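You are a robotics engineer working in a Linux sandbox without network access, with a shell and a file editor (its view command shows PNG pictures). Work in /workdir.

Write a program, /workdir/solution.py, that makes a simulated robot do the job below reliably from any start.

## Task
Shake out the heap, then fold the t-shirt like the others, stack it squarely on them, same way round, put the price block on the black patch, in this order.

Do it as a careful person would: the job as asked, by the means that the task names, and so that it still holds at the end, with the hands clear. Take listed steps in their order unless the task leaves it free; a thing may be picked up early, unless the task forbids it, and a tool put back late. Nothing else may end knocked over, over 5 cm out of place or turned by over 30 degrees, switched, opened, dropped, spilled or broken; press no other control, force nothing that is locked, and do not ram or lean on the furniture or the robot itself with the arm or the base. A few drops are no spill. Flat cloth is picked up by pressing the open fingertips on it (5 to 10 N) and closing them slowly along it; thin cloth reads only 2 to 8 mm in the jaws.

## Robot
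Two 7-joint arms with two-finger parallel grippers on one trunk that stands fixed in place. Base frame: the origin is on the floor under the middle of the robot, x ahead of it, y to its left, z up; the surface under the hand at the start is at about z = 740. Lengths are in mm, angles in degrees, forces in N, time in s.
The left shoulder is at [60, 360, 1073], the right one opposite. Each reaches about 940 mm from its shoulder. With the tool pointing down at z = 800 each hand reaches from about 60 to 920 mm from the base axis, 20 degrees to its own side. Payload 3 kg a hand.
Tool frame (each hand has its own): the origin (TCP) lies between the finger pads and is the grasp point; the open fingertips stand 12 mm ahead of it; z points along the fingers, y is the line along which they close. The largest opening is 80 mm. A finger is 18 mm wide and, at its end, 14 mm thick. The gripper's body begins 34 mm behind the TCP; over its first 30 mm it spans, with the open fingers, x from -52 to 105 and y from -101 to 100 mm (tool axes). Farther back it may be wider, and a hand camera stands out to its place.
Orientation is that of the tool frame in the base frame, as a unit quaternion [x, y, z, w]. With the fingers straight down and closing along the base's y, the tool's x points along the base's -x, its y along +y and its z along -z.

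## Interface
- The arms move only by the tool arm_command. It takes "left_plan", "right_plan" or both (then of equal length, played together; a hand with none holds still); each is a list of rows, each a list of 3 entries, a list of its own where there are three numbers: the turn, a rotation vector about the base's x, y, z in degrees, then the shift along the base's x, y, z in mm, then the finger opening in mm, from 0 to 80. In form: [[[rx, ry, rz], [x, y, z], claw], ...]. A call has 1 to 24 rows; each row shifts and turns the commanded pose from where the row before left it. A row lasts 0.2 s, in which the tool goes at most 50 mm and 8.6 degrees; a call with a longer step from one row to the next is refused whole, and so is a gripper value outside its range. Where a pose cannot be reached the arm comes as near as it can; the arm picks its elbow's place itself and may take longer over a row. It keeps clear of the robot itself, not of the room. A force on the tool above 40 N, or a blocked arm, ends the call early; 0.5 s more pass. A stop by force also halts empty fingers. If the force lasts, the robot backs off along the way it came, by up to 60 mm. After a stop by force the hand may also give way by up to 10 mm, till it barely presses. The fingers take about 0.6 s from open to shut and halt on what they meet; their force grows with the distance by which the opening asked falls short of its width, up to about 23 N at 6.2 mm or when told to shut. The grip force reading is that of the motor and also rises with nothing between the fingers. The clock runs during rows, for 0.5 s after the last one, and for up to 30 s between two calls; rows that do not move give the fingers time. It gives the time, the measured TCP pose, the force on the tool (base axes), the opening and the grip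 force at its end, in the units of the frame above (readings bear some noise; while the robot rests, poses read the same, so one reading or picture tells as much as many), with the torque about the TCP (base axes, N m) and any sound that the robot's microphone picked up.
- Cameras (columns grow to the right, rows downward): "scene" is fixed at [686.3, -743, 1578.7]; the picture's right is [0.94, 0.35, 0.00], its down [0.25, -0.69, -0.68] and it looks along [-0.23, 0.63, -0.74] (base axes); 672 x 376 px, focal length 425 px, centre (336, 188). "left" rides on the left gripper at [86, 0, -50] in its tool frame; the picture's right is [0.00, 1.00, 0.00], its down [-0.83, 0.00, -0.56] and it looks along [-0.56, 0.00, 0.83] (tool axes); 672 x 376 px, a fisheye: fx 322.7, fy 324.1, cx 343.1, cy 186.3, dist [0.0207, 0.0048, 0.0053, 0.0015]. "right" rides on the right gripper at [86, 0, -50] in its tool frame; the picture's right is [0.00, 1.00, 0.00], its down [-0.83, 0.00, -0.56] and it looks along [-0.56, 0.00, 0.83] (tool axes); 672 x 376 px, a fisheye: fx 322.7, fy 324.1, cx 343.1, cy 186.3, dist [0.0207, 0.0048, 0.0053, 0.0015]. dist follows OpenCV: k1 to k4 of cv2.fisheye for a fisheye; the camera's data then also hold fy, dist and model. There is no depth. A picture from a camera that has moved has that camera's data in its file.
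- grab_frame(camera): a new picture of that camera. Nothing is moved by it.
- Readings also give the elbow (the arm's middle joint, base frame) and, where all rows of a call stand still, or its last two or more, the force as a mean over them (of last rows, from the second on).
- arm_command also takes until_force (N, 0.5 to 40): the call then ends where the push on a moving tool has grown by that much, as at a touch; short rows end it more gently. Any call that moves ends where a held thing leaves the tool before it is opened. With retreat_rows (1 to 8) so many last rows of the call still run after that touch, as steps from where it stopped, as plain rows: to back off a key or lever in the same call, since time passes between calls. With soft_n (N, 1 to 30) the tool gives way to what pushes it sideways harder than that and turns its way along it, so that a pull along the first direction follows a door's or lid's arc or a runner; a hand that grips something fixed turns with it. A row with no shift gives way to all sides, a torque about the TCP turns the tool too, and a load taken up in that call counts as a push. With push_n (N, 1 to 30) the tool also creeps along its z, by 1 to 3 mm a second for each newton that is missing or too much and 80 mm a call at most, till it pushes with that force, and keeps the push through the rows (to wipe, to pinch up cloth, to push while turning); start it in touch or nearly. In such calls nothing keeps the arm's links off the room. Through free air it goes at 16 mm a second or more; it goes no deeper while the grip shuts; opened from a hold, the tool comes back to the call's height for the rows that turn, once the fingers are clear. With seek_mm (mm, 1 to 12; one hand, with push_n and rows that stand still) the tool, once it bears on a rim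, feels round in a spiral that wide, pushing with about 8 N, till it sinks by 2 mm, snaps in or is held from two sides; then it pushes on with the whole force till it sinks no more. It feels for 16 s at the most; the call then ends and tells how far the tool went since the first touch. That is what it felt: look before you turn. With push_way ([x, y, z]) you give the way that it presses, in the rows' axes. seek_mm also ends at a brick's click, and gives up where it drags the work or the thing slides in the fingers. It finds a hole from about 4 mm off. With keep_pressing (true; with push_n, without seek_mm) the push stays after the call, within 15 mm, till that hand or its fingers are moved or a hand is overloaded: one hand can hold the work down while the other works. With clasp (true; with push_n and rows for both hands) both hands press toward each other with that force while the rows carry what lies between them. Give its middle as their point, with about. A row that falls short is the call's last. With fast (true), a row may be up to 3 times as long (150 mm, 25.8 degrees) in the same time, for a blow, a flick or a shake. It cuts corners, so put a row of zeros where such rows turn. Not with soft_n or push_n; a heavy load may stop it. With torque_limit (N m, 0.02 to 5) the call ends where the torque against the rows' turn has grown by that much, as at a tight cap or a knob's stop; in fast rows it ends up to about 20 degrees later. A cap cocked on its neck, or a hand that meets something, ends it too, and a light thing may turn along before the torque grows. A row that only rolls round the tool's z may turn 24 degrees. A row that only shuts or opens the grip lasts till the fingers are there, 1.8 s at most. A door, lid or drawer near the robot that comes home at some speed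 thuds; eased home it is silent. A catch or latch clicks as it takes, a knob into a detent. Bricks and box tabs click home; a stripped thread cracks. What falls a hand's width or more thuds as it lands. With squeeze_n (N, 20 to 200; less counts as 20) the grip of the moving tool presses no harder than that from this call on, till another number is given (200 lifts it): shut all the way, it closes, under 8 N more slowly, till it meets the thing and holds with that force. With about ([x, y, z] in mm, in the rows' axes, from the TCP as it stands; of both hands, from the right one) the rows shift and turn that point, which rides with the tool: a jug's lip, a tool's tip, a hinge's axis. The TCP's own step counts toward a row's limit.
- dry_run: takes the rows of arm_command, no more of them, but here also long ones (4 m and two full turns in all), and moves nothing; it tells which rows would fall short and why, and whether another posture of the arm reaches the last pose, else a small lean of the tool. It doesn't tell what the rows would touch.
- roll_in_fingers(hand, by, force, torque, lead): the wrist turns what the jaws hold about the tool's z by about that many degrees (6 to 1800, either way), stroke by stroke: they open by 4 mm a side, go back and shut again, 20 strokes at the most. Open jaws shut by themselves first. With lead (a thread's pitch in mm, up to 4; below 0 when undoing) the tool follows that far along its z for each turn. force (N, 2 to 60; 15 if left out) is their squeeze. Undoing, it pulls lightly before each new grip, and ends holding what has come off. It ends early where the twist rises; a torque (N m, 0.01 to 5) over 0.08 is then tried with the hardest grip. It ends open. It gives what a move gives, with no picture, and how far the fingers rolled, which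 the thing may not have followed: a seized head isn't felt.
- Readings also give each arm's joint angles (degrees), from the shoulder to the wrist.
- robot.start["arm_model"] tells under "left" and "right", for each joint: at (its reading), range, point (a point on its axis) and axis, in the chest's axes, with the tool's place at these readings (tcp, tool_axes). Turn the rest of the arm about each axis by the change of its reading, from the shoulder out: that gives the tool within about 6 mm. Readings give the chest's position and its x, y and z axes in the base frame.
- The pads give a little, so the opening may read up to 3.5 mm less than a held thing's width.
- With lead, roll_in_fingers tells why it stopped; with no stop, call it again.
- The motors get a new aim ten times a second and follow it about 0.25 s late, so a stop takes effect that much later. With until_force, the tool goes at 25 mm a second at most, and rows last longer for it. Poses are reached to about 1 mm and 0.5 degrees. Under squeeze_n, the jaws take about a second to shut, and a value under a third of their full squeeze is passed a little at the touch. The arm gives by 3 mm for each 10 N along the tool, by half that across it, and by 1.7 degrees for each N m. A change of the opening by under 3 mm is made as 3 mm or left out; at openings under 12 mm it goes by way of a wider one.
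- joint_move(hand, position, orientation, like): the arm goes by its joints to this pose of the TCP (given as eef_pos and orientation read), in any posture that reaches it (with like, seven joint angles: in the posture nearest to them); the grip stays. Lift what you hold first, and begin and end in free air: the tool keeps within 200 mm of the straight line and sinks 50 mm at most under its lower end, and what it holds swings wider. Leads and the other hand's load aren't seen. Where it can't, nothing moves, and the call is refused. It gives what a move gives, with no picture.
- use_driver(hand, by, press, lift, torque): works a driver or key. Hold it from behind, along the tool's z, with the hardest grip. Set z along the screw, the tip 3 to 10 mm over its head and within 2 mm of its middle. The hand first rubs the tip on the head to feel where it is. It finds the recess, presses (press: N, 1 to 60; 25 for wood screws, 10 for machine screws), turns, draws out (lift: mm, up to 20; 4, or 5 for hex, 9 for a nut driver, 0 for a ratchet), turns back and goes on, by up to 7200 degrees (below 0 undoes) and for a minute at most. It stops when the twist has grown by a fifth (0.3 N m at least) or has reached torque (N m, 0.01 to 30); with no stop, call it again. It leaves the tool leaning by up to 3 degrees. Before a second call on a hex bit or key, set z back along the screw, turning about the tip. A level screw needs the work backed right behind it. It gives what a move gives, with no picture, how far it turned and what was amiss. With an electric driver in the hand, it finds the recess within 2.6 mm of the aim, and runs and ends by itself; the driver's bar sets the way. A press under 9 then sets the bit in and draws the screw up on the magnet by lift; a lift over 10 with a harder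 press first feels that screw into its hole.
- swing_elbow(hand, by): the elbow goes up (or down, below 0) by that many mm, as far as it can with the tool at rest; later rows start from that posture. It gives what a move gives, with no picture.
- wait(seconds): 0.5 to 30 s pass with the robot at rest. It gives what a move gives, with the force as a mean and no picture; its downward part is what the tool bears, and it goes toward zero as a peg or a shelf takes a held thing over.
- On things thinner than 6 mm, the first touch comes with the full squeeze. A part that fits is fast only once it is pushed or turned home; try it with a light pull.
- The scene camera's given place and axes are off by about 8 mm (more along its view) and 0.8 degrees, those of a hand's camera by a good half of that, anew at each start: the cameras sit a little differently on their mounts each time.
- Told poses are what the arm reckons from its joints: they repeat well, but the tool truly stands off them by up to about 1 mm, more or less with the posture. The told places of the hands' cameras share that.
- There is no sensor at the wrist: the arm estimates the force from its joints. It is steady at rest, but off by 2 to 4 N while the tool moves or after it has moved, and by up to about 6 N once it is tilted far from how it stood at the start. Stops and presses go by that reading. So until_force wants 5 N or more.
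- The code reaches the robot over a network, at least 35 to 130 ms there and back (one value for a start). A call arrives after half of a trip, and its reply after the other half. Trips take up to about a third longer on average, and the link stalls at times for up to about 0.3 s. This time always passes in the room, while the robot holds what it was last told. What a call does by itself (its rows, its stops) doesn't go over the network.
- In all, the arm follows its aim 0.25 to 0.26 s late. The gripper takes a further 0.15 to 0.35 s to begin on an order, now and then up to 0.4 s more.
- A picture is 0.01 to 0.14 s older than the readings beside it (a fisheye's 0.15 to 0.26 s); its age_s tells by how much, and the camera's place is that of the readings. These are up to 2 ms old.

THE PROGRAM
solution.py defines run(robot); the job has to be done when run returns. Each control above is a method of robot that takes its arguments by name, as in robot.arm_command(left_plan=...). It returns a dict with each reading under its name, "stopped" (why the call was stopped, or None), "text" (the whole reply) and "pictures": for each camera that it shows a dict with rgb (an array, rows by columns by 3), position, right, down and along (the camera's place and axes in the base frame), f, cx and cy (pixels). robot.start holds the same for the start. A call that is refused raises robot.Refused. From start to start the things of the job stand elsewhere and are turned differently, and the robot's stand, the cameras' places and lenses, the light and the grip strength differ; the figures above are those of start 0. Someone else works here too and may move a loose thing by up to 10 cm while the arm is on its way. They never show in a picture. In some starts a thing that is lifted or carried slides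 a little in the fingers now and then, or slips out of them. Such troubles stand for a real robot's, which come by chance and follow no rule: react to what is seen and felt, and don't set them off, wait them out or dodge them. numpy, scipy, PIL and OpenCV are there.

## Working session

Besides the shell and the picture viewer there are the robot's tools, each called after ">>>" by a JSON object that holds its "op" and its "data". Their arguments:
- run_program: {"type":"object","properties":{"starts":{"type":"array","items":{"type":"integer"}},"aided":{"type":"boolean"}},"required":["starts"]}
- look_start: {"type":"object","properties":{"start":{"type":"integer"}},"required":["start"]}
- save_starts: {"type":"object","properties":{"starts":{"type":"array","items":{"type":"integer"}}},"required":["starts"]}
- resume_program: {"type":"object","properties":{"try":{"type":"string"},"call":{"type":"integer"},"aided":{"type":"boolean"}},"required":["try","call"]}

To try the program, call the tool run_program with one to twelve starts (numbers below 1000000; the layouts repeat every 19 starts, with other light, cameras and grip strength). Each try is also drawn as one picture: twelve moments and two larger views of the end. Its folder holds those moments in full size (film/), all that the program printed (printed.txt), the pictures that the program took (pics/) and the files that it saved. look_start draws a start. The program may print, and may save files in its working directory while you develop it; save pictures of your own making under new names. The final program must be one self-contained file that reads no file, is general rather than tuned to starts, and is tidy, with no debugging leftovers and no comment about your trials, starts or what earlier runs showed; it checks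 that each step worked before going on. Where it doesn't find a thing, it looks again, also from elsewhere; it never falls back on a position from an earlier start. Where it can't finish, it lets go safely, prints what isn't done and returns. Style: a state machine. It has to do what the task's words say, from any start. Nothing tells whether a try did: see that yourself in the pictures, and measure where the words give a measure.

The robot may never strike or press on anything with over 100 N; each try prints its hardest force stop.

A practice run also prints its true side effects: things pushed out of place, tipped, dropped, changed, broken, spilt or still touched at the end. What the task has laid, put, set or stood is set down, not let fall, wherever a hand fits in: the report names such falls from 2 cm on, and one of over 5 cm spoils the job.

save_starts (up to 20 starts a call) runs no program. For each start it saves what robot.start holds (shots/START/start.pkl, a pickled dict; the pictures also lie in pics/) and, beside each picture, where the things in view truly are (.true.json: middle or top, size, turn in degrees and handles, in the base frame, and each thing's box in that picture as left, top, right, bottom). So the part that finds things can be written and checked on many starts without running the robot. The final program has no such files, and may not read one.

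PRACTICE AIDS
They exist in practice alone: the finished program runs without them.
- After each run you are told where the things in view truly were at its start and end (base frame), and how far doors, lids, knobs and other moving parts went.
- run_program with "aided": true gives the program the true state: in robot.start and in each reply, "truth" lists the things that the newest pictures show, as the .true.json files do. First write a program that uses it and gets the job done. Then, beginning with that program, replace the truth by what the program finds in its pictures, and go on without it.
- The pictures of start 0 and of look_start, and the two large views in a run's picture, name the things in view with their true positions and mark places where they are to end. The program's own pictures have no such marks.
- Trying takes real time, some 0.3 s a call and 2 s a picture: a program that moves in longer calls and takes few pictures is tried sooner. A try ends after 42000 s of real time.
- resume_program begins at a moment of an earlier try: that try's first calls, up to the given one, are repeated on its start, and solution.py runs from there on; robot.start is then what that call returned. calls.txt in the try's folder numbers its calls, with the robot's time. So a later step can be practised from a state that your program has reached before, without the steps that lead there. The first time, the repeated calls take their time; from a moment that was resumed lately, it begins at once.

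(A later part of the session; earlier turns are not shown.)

View /tmp/m_left0.png

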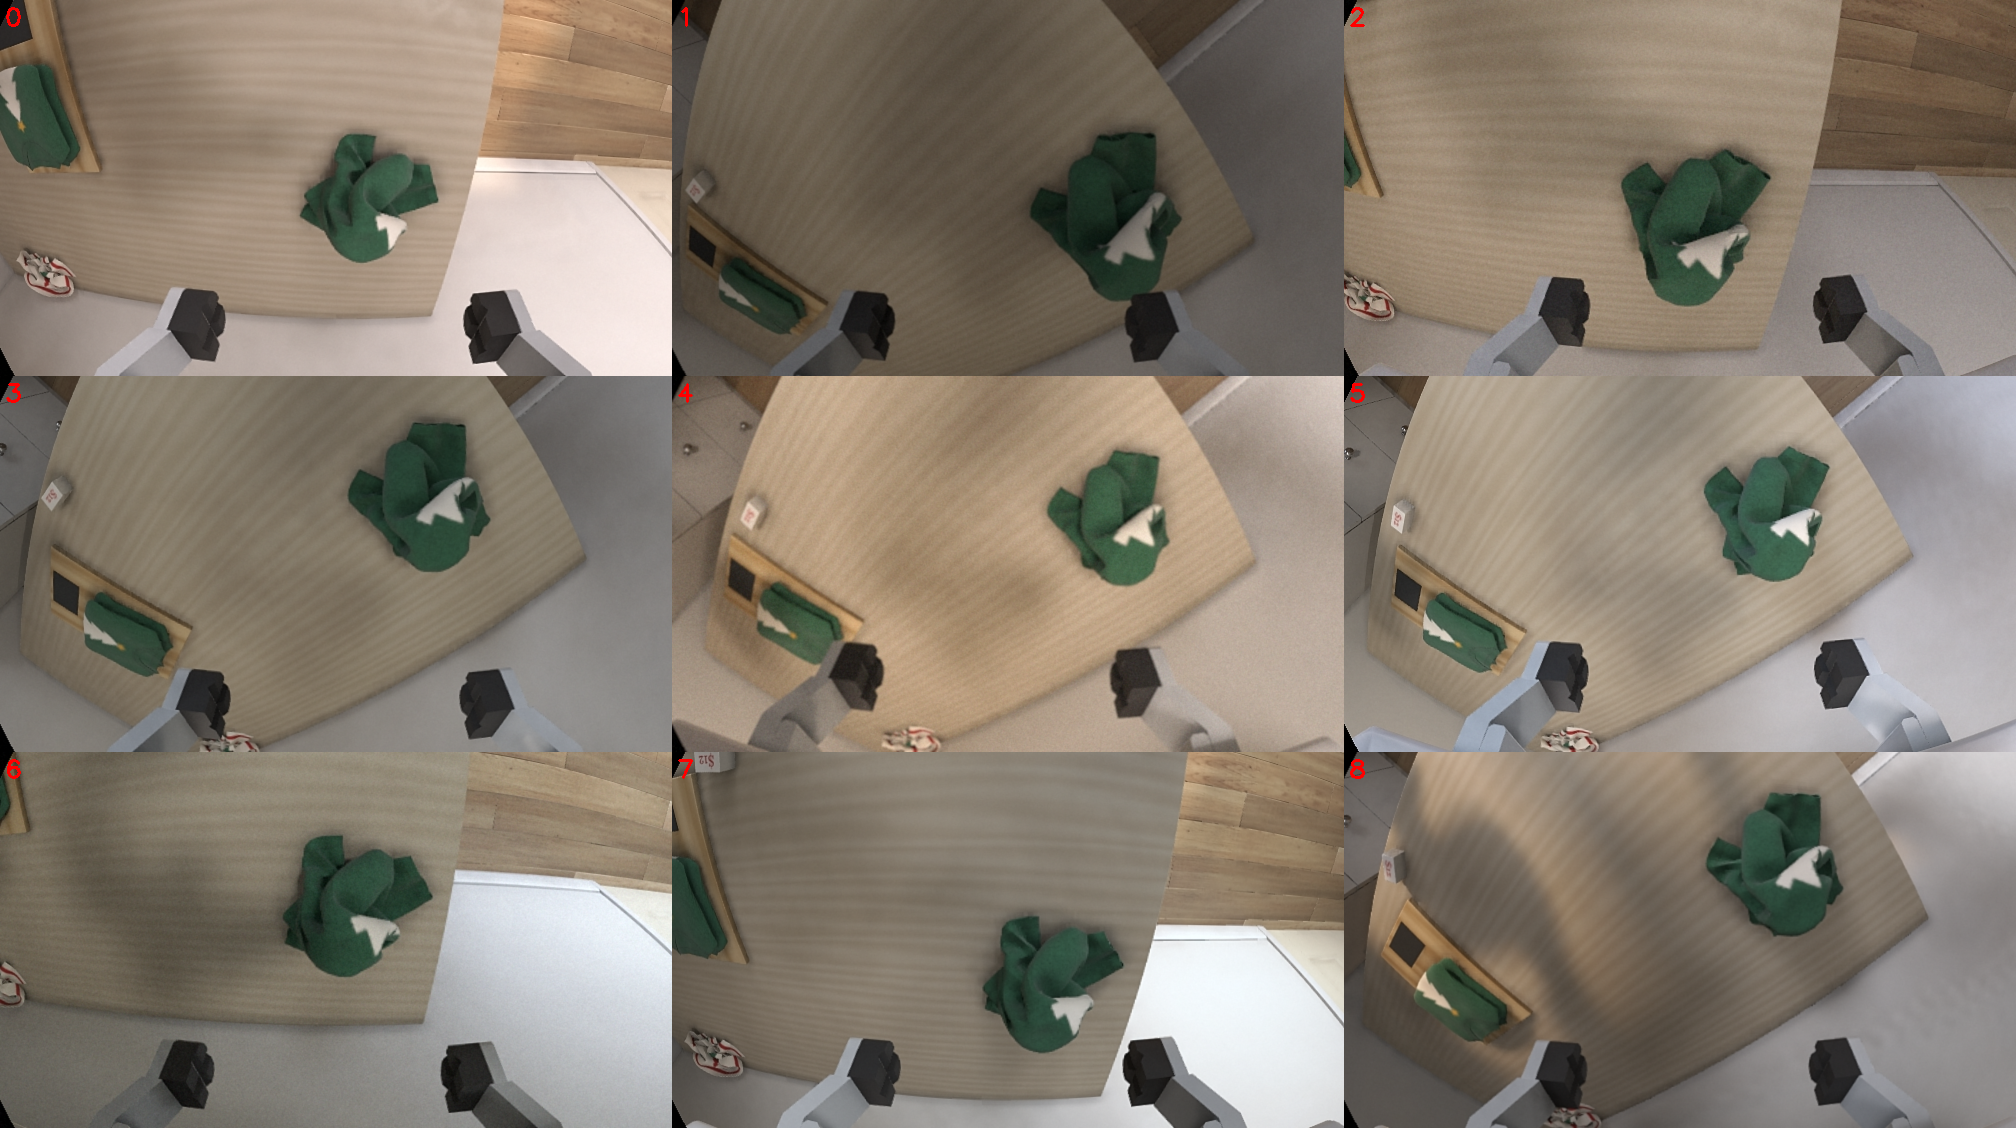

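View /tmp/m_right0.png

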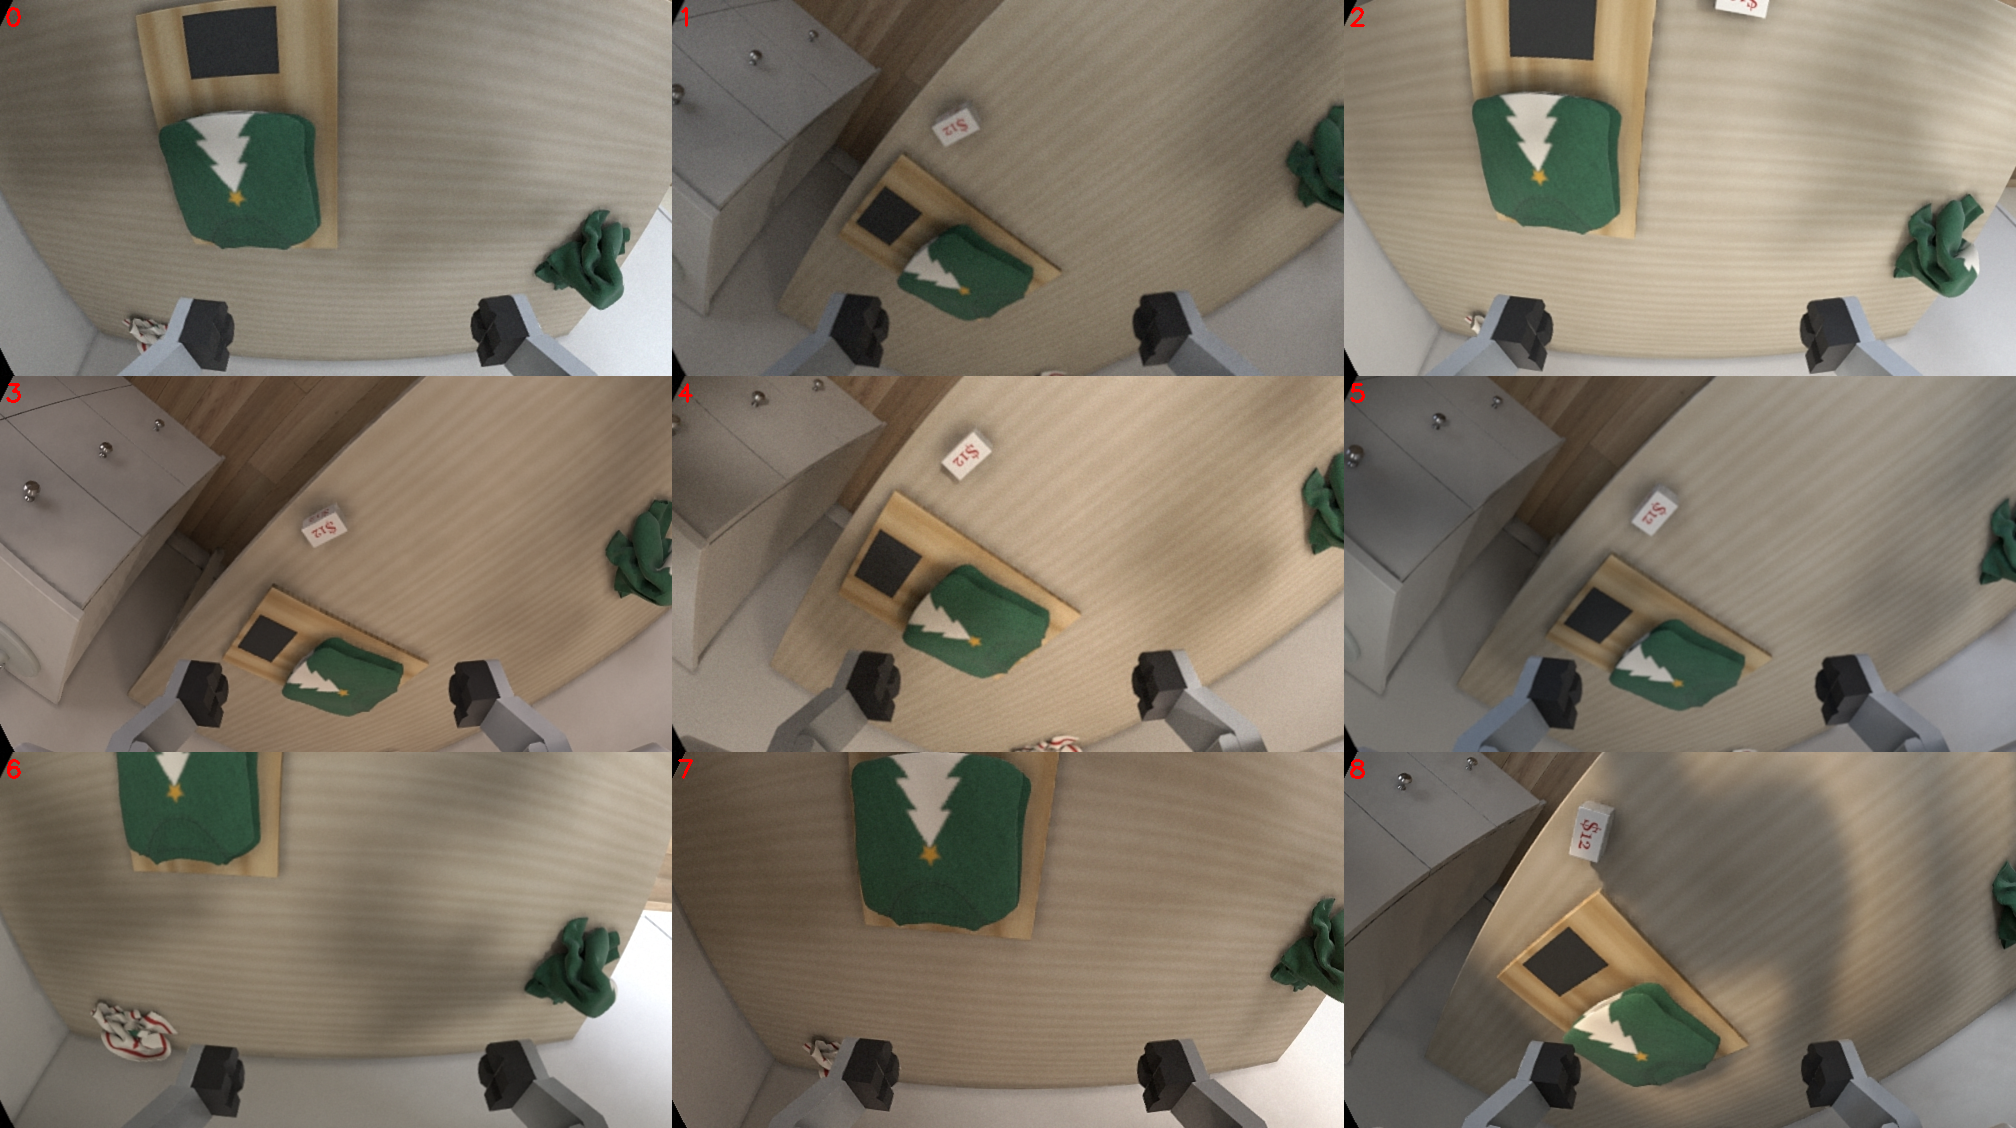

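>>> {"op": "run_program", "data": {"starts": [0], "aided": true}}

```text
start 0: the program ran to its end; ended at 25 s after 16 calls; force stops 0; side effects: tee is still touched; picture: runs/002_start0/film.png
truly, at the start (base frame, mm): green t-shirt middle [748.0, 158.0, 775.0], its own corners (two of the hem, then the upper outer ends) [[649.0, 172.0, 742.0], [728.0, 127.0, 741.0], [791.0, 66.0, 741.0], [750.0, 262.0, 741.0]], the middle of its top edge [853.0, 161.0, 748.0], 23% lying open; price block middle [343.0, -235.0, 755.0], turned -92.0 degrees; black patch top [413.0, -412.0, 754.0], turned -90.0 degrees; folded green t-shirt middle [578.0, -417.0, 782.0], turned -89.0 degrees; pine display board middle [533.0, -413.0, 747.0], turned -90.0 degrees; folded green t-shirt middle [584.0, -411.0, 762.0], turned -92.0 degrees
truly, at the end (base frame, mm): green t-shirt middle [560.0, 53.0, 1215.0], its own corners (two of the hem, then the upper outer ends) [[537.0, -14.0, 1107.0], [550.0, 43.0, 1192.0], [621.0, 31.0, 1138.0], [504.0, 95.0, 1086.0]], the middle of its top edge [634.0, 122.0, 1179.0], 14% lying open; price block middle [343.0, -235.0, 755.0], turned -92.0 degrees; black patch top [413.0, -412.0, 754.0], turned -90.0 degrees; folded green t-shirt middle [578.0, -417.0, 782.0], turned -89.0 degrees; folded green t-shirt middle [584.0, -411.0, 762.0], turned -92.0 degrees; pine display board middle [533.0, -413.0, 747.0], turned -90.0 degrees
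, 775.0], 'top_z': 860.0, 'own_corners': [[649.0, 172.0, 742.0], [728.0, 127.0, 741.0], [791.0, 66.0, 741.0], [750.0, 262.0, 741.0]], 'lies_open': 0.23, 'neck': [853.0, 161.0, 748.0]}
[5s sim 4.5]  stop=None | l [688.1, 158.2, 929.6] F[1.8, 0.3, 0.9] w80.0 g0.1 | r [469.6, -199.2, 860.6] F[-1.1, -1.0, -0.4] w80.0 g0.1
   truth 03 {'centre': [748.0, 158.0, 775.0], 'top_z': 860.0, 'own_corners': [[649.0, 172.0, 742.0], [728.0, 127.0, 741.0], [791.0, 66.0, 741.0], [750.0, 262.0, 741.0]], 'lies_open': 0.23, 'neck': [853.0, 161.0, 748.0]}
[6s sim 5.5]  stop=None | l [748.0, 157.9, 900.6] F[1.4, 0.1, 1.6] w80.0 g0.0 | r [469.3, -199.4, 860.5] F[-1.0, -1.6, -1.2] w80.0 g0.1
[12s sim 6.5] down stop=None | l [748.4, 158.3, 815.7] F[1.5, -0.1, 1.4] w80.0 g0.1 | r [469.3, -199.5, 860.5] F[-0.9, -1.1, -1.4] w80.0 g0.0
   truth 04 {'centre': [748.0, 155.0, 770.0], 'top_z': 841.0, 'own_corners': [[649.0, 172.0, 742.0], [728.0, 127.0, 741.0], [791.0, 66.0, 741.0], [750.0, 262.0, 741.0]], 'lies_open': 0.23, 'neck': [853.0, 160.0, 748.0]}
[102s sim 12.8] grip stop=None | l [748.1, 158.4, 815.1] F[1.9, 0.4, 0.2] w6.9 g11.7 | r [469.5, -199.4, 860.5] F[-0.7, -1.0, -1.6] w80.0 g0.2
[117s sim 14.3] lift stop=None | l [717.3, 157.6, 999.1] F[3.3, 1.2, -0.7] w6.9 g11.4 | r [469.6, -199.4, 860.4] F[-0.6, -0.8, -1.6] w80.0 g0.1
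   truth 05 {'centre': [716.0, 161.0, 915.0], 'top_z': 1029.0, 'own_corners': [[692.0, 99.0, 807.0], [706.0, 152.0, 891.0], [778.0, 139.0, 837.0], [665.0, 211.0, 787.0]], 'lies_open': 0.15, 'neck': [791.0, 229.0, 879.0]}
[147s sim 17.4] lift stop=None | l [560.4, 50.5, 1300.9] F[2.3, -0.5, -0.1] w6.9 g11.9 | r [469.5, -199.5, 860.5] F[-0.9, -0.8, -1.8] w80.0 g0.1
   truth 06 {'centre': [558.0, 53.0, 1216.0], 'top_z': 1331.0, 'own_corners': [[533.0, -13.0, 1108.0], [548.0, 43.0, 1193.0], [619.0, 31.0, 1138.0], [499.0, 93.0, 1087.0]], 'lies_open': 0.15, 'neck': [631.0, 121.0, 1179.0]}
[213s sim 24.8]  stop=None | l [560.8, 50.6, 1299.9] F[2.2, 0.9, 0.7] w6.9 g11.9 | r [519.8, -300.8, 999.2] F[0.7, 2.0, -5.0] w80.0 g0.1
   truth 07 {'centre': [560.0, 53.0, 1216.0], 'top_z': 1330.0, 'own_corners': [[537.0, -15.0, 1107.0], [550.0, 43.0, 1192.0], [621.0, 31.0, 1138.0], [505.0, 94.0, 1085.0]], 'lies_open': 0.14, 'neck': [634.0, 122.0, 1179.0]}
   truth 08 {'centre': [560.0, 53.0, 1215.0], 'top_z': 1330.0, 'own_corners': [[536.0, -14.0, 1107.0], [550.0, 43.0, 1192.0], [621.0, 32.0, 1138.0], [504.0, 94.0, 1086.0]], 'lies_open': 0.14, 'neck': [634.0, 122.0, 1180.0]}
```

```bash
cd /workdir; ls -R runs/002_start0 | head -60; cat runs/002_start0/calls.txt; head -c 5000 runs/002_start0/printed.txt
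```

```text
runs/002_start0:
calls.txt
film
film.png
pics
printed.txt
solution.py
v_01_left.pkl
v_02_right.pkl
v_03_right.pkl
v_04_left.pkl
v_05_scene.pkl
v_06_scene.pkl
v_07_right.pkl
v_08_left.pkl

runs/002_start0/film:
00_0s.png
01_6s.png
02_6s.png
03_13s.png
04_13s.png
05_14s.png
06_14s.png
07_17s.png
08_17s.png
09_25s.png
10_25s.png
11_25s.png

runs/002_start0/pics:
000_left.json
000_left.png
000_right.json
000_right.png
000_scene.json
000_scene.png
002_left.json
002_left.png
003_right.json
003_right.png
005_right.json
005_right.png
009_left.json
009_left.png
013_scene.json
013_scene.png
015_scene.json
015_scene.png
018_right.json
018_right.png
019_left.json
019_left.png
1 1.9 s arm_command
2 2.0 s grab_frame
3 2.1 s grab_frame
4 4.5 s arm_command
5 4.5 s grab_frame
6 5.5 s arm_command
7 6.5 s arm_command
8 6.6 s grab_frame
9 12.8 s arm_command
10 14.3 s arm_command
11 14.4 s grab_frame
12 17.4 s arm_command
13 17.4 s grab_frame
14 24.8 s arm_command
15 24.9 s grab_frame
16 24.9 s grab_frame
[{'name': 'green t-shirt', 'centre': [748.0, 158.0, 775.0], 'corners': [[644.0, 140.0, 747.0], [784.0, 56.0, 750.0], [856.0, 167.0, 742.0], [748.0, 273.0, 751.0]], 'top_z': 860.0, 'own_corners': [[649.0, 172.0, 742.0], [728.0, 127.0, 741.0], [791.0, 66.0, 741.0], [750.0, 262.0, 741.0]], 'lies_open': 0.23, 'neck': [853.0, 161.0, 748.0]}, {'name': 'price block', 'centre': [343.0, -235.0, 755.0], 'size': [50.0, 30.0, 30.0], 'yaw': -92.0, 'tilt': 0, 'foot_top_z': [740.0, 770.0]}, {'name': 'black patch', 'top': [413.0, -412.0, 754.0], 'size': [100.0, 70.0], 'yaw': -90.0}, {'name': 'folded green t-shirt', 'centre': [578.0, -417.0, 782.0], 'size': [180.0, 199.0, 20.0], 'yaw': -89.0, 'tilt': 0, 'foot_top_z': [772.0, 793.0]}, {'name': 'pine display board', 'centre': [533.0, -413.0, 747.0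], 'size': [220.0, 330.0, 14.0], 'yaw': -90.0, 'tilt': 0, 'foot_top_z': [740.0, 754.0]}, {'name': 'folded green t-shirt', 'centre': [584.0, -411.0, 762.0], 'size': [180.0, 199.0, 20.0], 'yaw': -92.0, 'tilt': 0, 'foot_top_z': [749.0, 774.0]}]
[1s sim 1.9] over stop=None | l [688.5, 158.3, 929.1] F[2.1, 0.7, 0.6] w80.0 g0.0 | r [520.3, -417.9, 899.5] F[-1.6, 0.7, -1.6] w80.0 g0.1
dict_keys(['stopped', 'text', 'time_s', 'left_eef_pos', 'left_orientation', 'left_contact_force', 'left_wrist_torque', 'left_width', 'left_gripper_force', 'left_joint angles', 'left_elbow', 'right_eef_pos', 'right_orientation', 'right_contact_force', 'right_wrist_torque', 'right_width', 'right_gripper_force', 'right_joint angles', 'right_elbow', "left joints allow a turn about the tool's z of", "right joints allow a turn about the tool's z of", 'chest position', 'chest axes', 'truth', 'pictures']) dict_keys([])
time_s: 1.9
left_eef_pos: [688.5, 158.3, 929.1]
left_orientation: [0.0, 1.0, 0.0, -0.001]
left_contact_force: [2.1, 0.7, 0.6]
left_wrist_torque: [0.01, 0.12, 0.01]
left_width: 80.0
left_gripper_force: 0.0
left_joint angles: [16.0, 28.1, 2.0, 100.8, -1.2, 51.3, 18.5]
left_elbow: [272.0, 296.0, 1313.0]
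right_eef_pos: [520.3, -417.9, 899.5]
right_orientation: [0.0, 1.0, 0.0, -0.001]
right_contact_force: [-1.6, 0.7, -1.6]
right_wrist_torque: [-0.21, -0.24, 0.04]
right_width: 80.0
right_gripper_force: 0.1
right_joint angles: [-2.8, 2.9, -4.4, 144.2, 0.5, 32.9, -7.5]
right_elbow: [158.1, -371.0, 1384.0]
left joints allow a turn about the tool's z of: [250.0, -130.0]
right joints allow a turn about the tool's z of: [120.0, -200.0]
chest position: [0.2, 0.0, 1073.0]
chest axes: [[1.0, 0.0, -0.0001], [0.0, 1.0, 0.0], [0.0001, 0.0, 1.0]]
   truth 01 {'centre': [748.0, 158.0, 775.0], 'top_z': 860.0, 'own_corners': [[649.0, 172.0, 742.0], [728.0, 127.0, 741.0], [791.0, 66.0, 741.0], [750.0, 262.0, 741.0]], 'lies_open': 0.23, 'neck': [853.0, 161.0, 748.0]}
   truth 02 {'centre': [748.0, 158.0, 775.0], 'top_z': 860.0, 'own_corners': [[649.0, 172.0, 742.0], [728.0, 127.0, 741.0], [791.0, 66.0, 741.0], [750.0, 262.0, 741.0]], 'lies_open': 0.23, 'neck': [853.0, 161.0, 748.0]}
[5s sim 4.5]  stop=None | l [688.1, 158.2, 929.6] F[1.8, 0.3, 0.9] w80.0 g0.1 | r [469.6, -199.2, 860.6] F[-1.1, -1.0, -0.4] w80.0 g0.1
   truth 03 {'centre': [748.0, 158.0, 775.0], 'top_z': 860.0, 'own_corners': [[649.0, 172.0, 742.0], [728.0, 127.0, 741.0], [791.0, 66.0, 741.0], [750.0, 262.0, 741.0]], 'lies_open': 0.23, 'neck': [853.0, 161.0, 748.0]}
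[6s sim 5.5]  stop=None | l [748.0, 157.9, 900.6] F[1.4, 0.1, 1.6] w80.0 g0.0 | r [469.3, -199.4, 860.5] F[-1.0, -1.6, -1.2] w80.0 g0.1
[12s sim 6.5] down stop=None | l [748.4, 158.3, 815.7] F[1.5, -0.1, 1.4] w80.0 g0.1 | r [469.3, -199.5, 860.5] F[-0.9, -1.1, -1.4] w80.0 g0.0
   truth 04 {'centre': [748.0, 155.0, 770.0], 'top_z': 841.0, 'own_corners': [[649.0, 172.0, 742.0], [728.0, 127.0, 741.0], [791.0, 66.0, 741.0], [750.0, 262.0, 741.0]], 'lies_open': 0.23, 'neck': [853.0, 160.0, 748.0]}
[102s sim 12.8] grip stop=None | l [748.1, 158.4, 815.1] F[1.9, 0.4, 0.2] w6.9 g11.7 | r [469.5, -199.4, 860.5] F[-0.7, -1.0, -1.6] w80.0 g0.2
[117s sim 14.3] lift stop=None | l [717.3, 157.6, 999.1] F[3.3, 1.2, -0.7] w6.9 g11.4 | r [469.6, -199.4, 860.4] F[-0.6, -0.8, -1.6] w80.0 g0.1
   truth 05 {'centre': [716.0, 161.0, 915.0], 'top_z': 1029.0, 'own_corners': [[692.0, 99.0, 807.0], [706.0, 152.0, 891.0], [778.0, 139.0, 837.0], [665.0, 211.0, 787.0]], 'lies_open': 0.15, 'neck': [791.0, 229.0, 879.0]}
[147s sim 17.4] lift stop=None | l [560.4, 50.5, 1300.9] F[2.3, -0.5, -0.1] w6.9 g11.9 | r [469.5, -199.5, 860.5] F[-0.9, -0.8, -1.8] w80.0 g0.1
   truth 06 {'centre': [558.0, 53.0, 1216.0], 'top_z': 1331.0, 'own_corners': [[533.0, -13.0, 1108.0], [548.0, 43.0, 1193.0], [619.0, 31.0, 1138.0], [499.0, 93.0, 1087.0]], 'lies_open': 0.15, 'neck': [631.0, 121.0, 1179.0]}
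[213s sim 24.8]  stop=None | l [560.8, 50.6, 1299.9] F[2.2, 0.9, 0.7] w6.9 g11.9 | r [519.8, -300.8, 999.2] F[0.7, 2.0, -5.0] w80.0 g0.1
   truth 07 {'centre': [560.0, 53.0, 1216.0], 'top_z': 1330.0, 'own_corners': [[537.0, -15.0, 1107.0], [550.0, 43.0, 1192.0], [621.0, 31.0, 1138.0], [505.0, 94.0, 10
```

View /workdir/runs/002_start0/film.png

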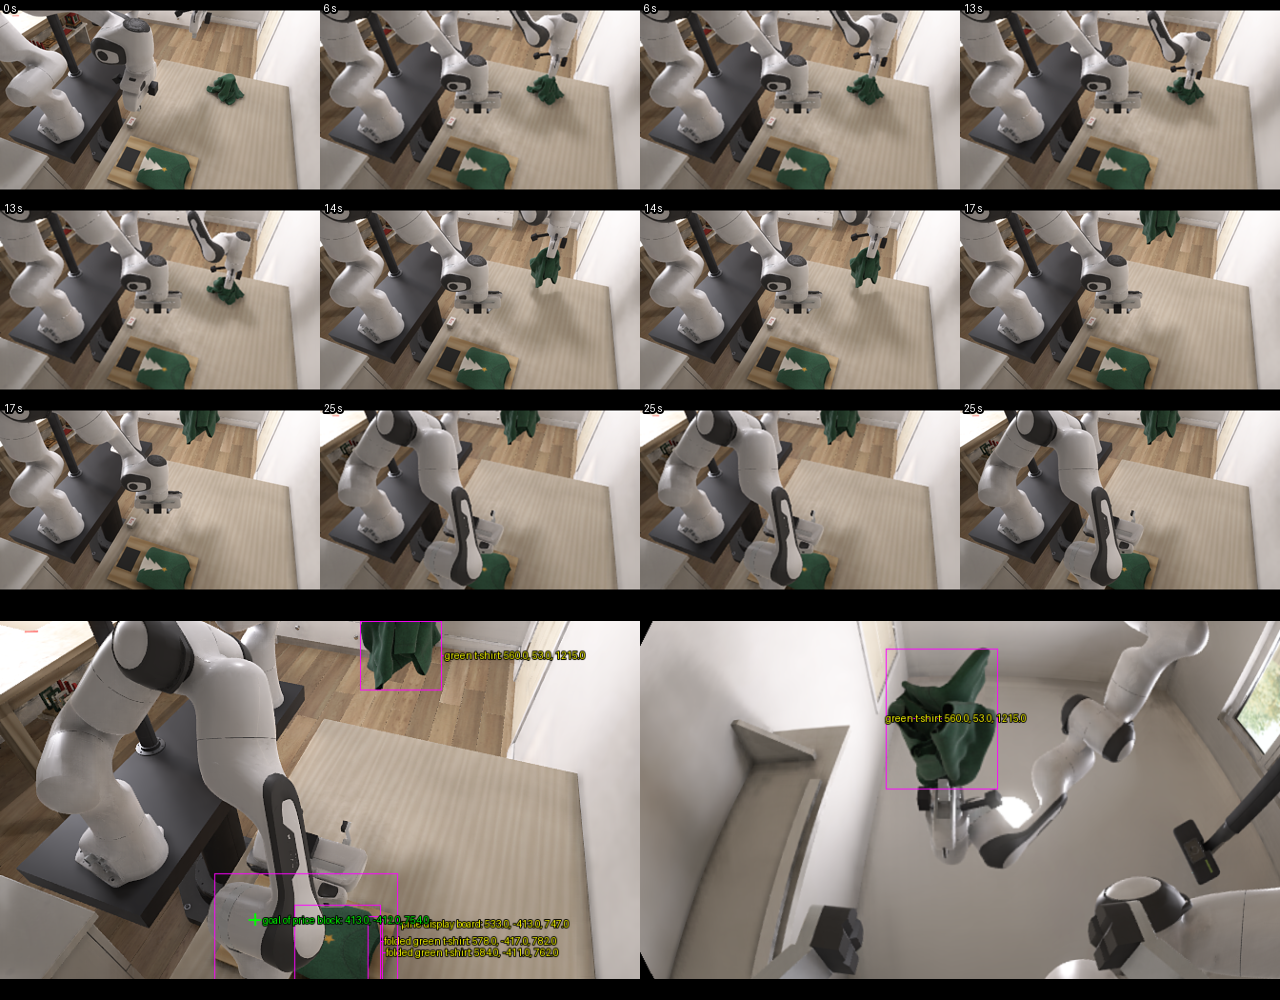

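```bash
cd /workdir; cat > dev/mont.py <<'EOF'
#!/usr/bin/env python3
"""mont.py out cols scale files..."""
import sys, cv2, numpy as np, os, pickle
out, cols, sc = sys.argv[1], int(sys.argv[2]), float(sys.argv[3])
ims = []
for f in sys.argv[4:]:
    im = pickle.load(open(f,'rb'))['pic']['rgb'][..., ::-1].copy() if f.endswith('.pkl') else cv2.imread(f)
    im = cv2.resize(im, None, fx=sc, fy=sc, interpolation=cv2.INTER_CUBIC if sc > 1 else cv2.INTER_AREA)
    cv2.putText(im, os.path.basename(f)[:-4], (4, 14), 0, 0.45, (0, 0, 255), 1); ims.append(im)
H = max(i.shape[0] for i in ims); W = max(i.shape[1] for i in ims)
ims = [cv2.copyMakeBorder(i, 0, H - i.shape[0], 0, W - i.shape[1], 0) for i in ims]
while len(ims) % cols: ims.append(np.zeros_like(ims[0]))
cv2.imwrite(out, np.vstack([np.hstack(ims[i:i + cols]) for i in range(0, len(ims), cols)]))
EOF
chmod +x dev/mont.py; dev/mont.py /tmp/m.png 2 1.2 runs/002_start0/v_0{1,2,3,4}*.pkl
```

```text
(no output)
```

View /tmp/m.png

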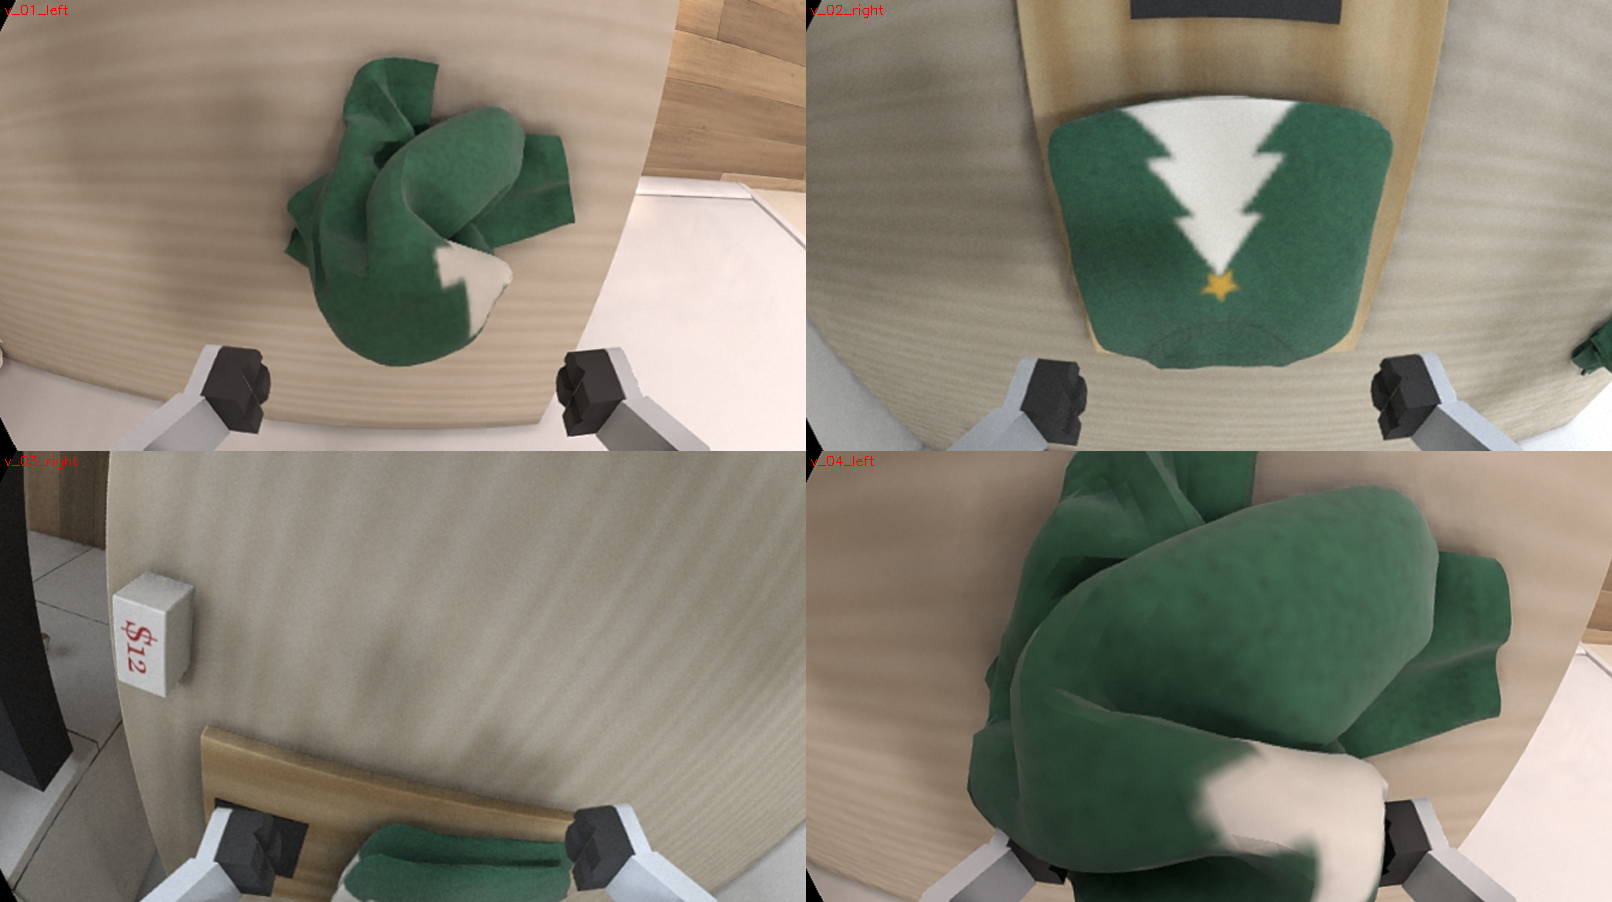

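```bash
cd /workdir; cat > dev/geo.py <<'EOF'
import numpy as np, cv2, pickle
def project(pic, P):
    d = np.asarray(P, float) - pic['position']
    x, y, z = d @ pic['right'], d @ pic['down'], d @ pic['along']
    if pic.get('model') == 'fisheye':
        r = np.hypot(x, y) + 1e-9; th = np.arctan2(r, z); k = pic['dist']; t2 = th * th
        td = th * (1 + t2 * (k[0] + t2 * (k[1] + t2 * (k[2] + t2 * k[3]))))
        u, v = pic['cx'] + pic['f'] * td * x / r, pic['cy'] + pic['fy'] * td * y / r
        bad = th > 1.15
    else:
        u, v = pic['cx'] + pic['f'] * x / z, pic['cy'] + pic['f'] * y / z; bad = z < 1
    return np.where(bad, -99, u), np.where(bad, -99, v)
def topdown(pic, z=740, x0=150, x1=1350, y0=-900, y1=900, res=3):
    X, Y = np.meshgrid(np.arange(x1, x0, -res), np.arange(y1, y0, -res), indexing='ij')
    u, v = project(pic, np.dstack([X, Y, np.full(X.shape, z)]))
    return cv2.remap(np.ascontiguousarray(pic['rgb'][..., ::-1]), u.astype('f4'), v.astype('f4'), cv2.INTER_LINEAR)
def grid(im, x0=150, x1=1350, y0=-900, y1=900, res=3, step=200):
    for x in range(-2000, 2000, step):
        r = int((x1 - x) / res); cv2.line(im, (0, r), (8, r), (0, 0, 255)); cv2.putText(im, str(x), (8, r + 4), 0, .35, (0, 0, 255))
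        c = int((y1 - x) / res); cv2.line(im, (c, 0), (c, 8), (0, 0, 255)); cv2.putText(im, str(x), (c - 12, 18), 0, .35, (0, 0, 255))
        for y in range(-2000, 2000, step): cv2.circle(im, (int((y1 - y) / res), r), 1, (0, 0, 255), -1)
    return im
EOF
cat > /tmp/t.py <<'EOF'
import sys; sys.path.insert(0,'dev')
from geo import *
ims=[]
for i in [0,2,16,3,8,18]:
    d=pickle.load(open(f'shots/{i}/start.pkl','rb'))
    a=topdown(d['pictures']['left']); b=topdown(d['pictures']['right']); s=topdown(d['pictures']['scene'])
    im=s.copy()
    m=b.sum(2)>0; im[m]=b[m]
    m=(a.sum(2)>0); m[:,int((900-d['left_eef_pos'][1]+200)/3):]=False; im[m]=a[m]
    for y in (360,-360): cv2.circle(im,(int((900-y)/3),int((1350-60)/3)),int(800/3),(255,0,0),1)
    cv2.putText(im,str(i),(40,50),0,1,(0,255,255),2)
    ims.append(grid(im))
cv2.imwrite('/tmp/m.png',np.vstack([np.hstack(ims[:3]),np.hstack(ims[3:])]))
EOF
python3 /tmp/t.py
```

```text
(no output)
```

View /tmp/m.png

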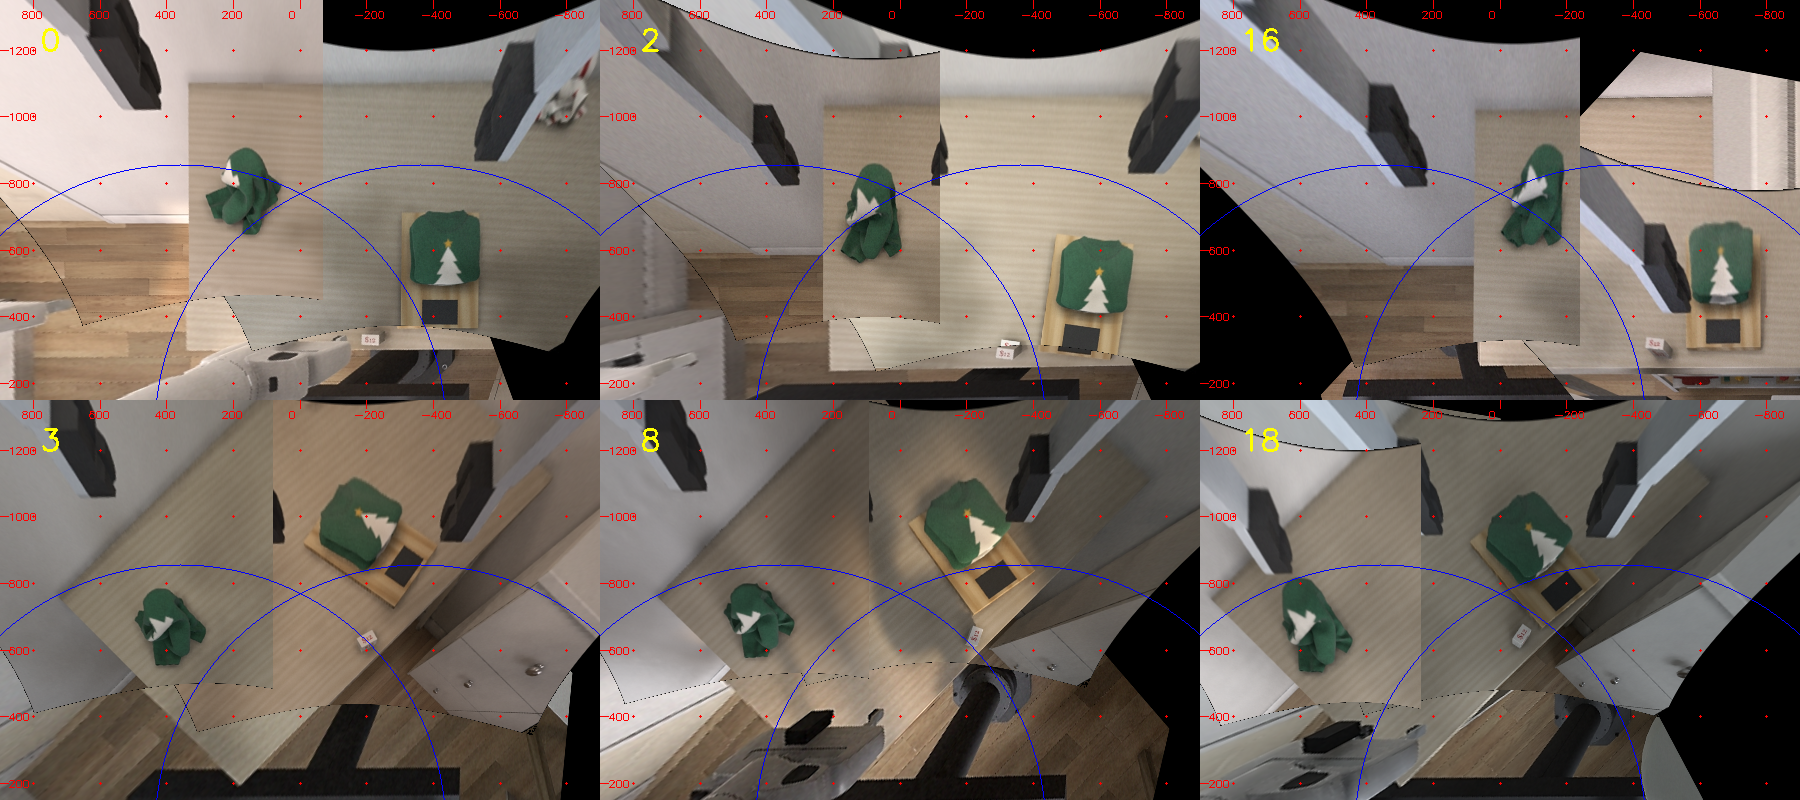

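```bash
cd /workdir; cat > dev/e2.py <<'EOF'
def pinch(b, h, p, r, w=50, mode=0):
    b.go(h, V(p[0], p[1], 800), r, w, tag='above')
    if mode == 0:
        b.go(h, V(p[0], p[1], 758), tag='near')
        b.hold({h: [w, w, w]}, push_n=7, tag='press')
        b.hold({h: list(np.linspace(w, 0, 6)[1:])}, push_n=7, tag='close')
    else:
        b.go(h, V(p[0], p[1], 750.5), tag='near')
        b.hold({h: [0]}, tag='close')
def run(robot):
    b = Bot(robot)
    t = shirt(robot.start); c = V(*t['centre']); oc = np.array(t['own_corners'])
    k = {748: 0, 664: 1, 718: 2}[int(c[0])]
    q = oc[3] if k != 1 else oc[0]
    d = unit((c - q) * [1, 1, 0]); p = q + d * 20
    if k == 0: p = q + V(10, -20, 0); yaw = 0
    if k == 1: p = q + d * 15; yaw = 60
    if k == 2: p = q + V(12, -12, 0); yaw = 0
    b.go('left', V(p[0], p[1], 930), down(yaw), 50); b.snap('left')
    pinch(b, 'left', p, down(yaw), mode=0 if k == 0 else 1)
    b.snap('left')
    b.path({'left': [(V(p[0]-40, p[1]-20, 1000),), (V(600, 80, 1330), down(0))], 'right': [(V(450, -350, 1100),), (V(400, -380, 1130), Rot.from_euler('z', 65, degrees=True) * Rot.from_euler('y', -45, degrees=True) * DOWN)]}, 'lift')
    b.snap('right'); b.snap('scene'); b.snap('left')
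EOF
dev/mk.sh dev/e2.py
```

```text
(no output)
```

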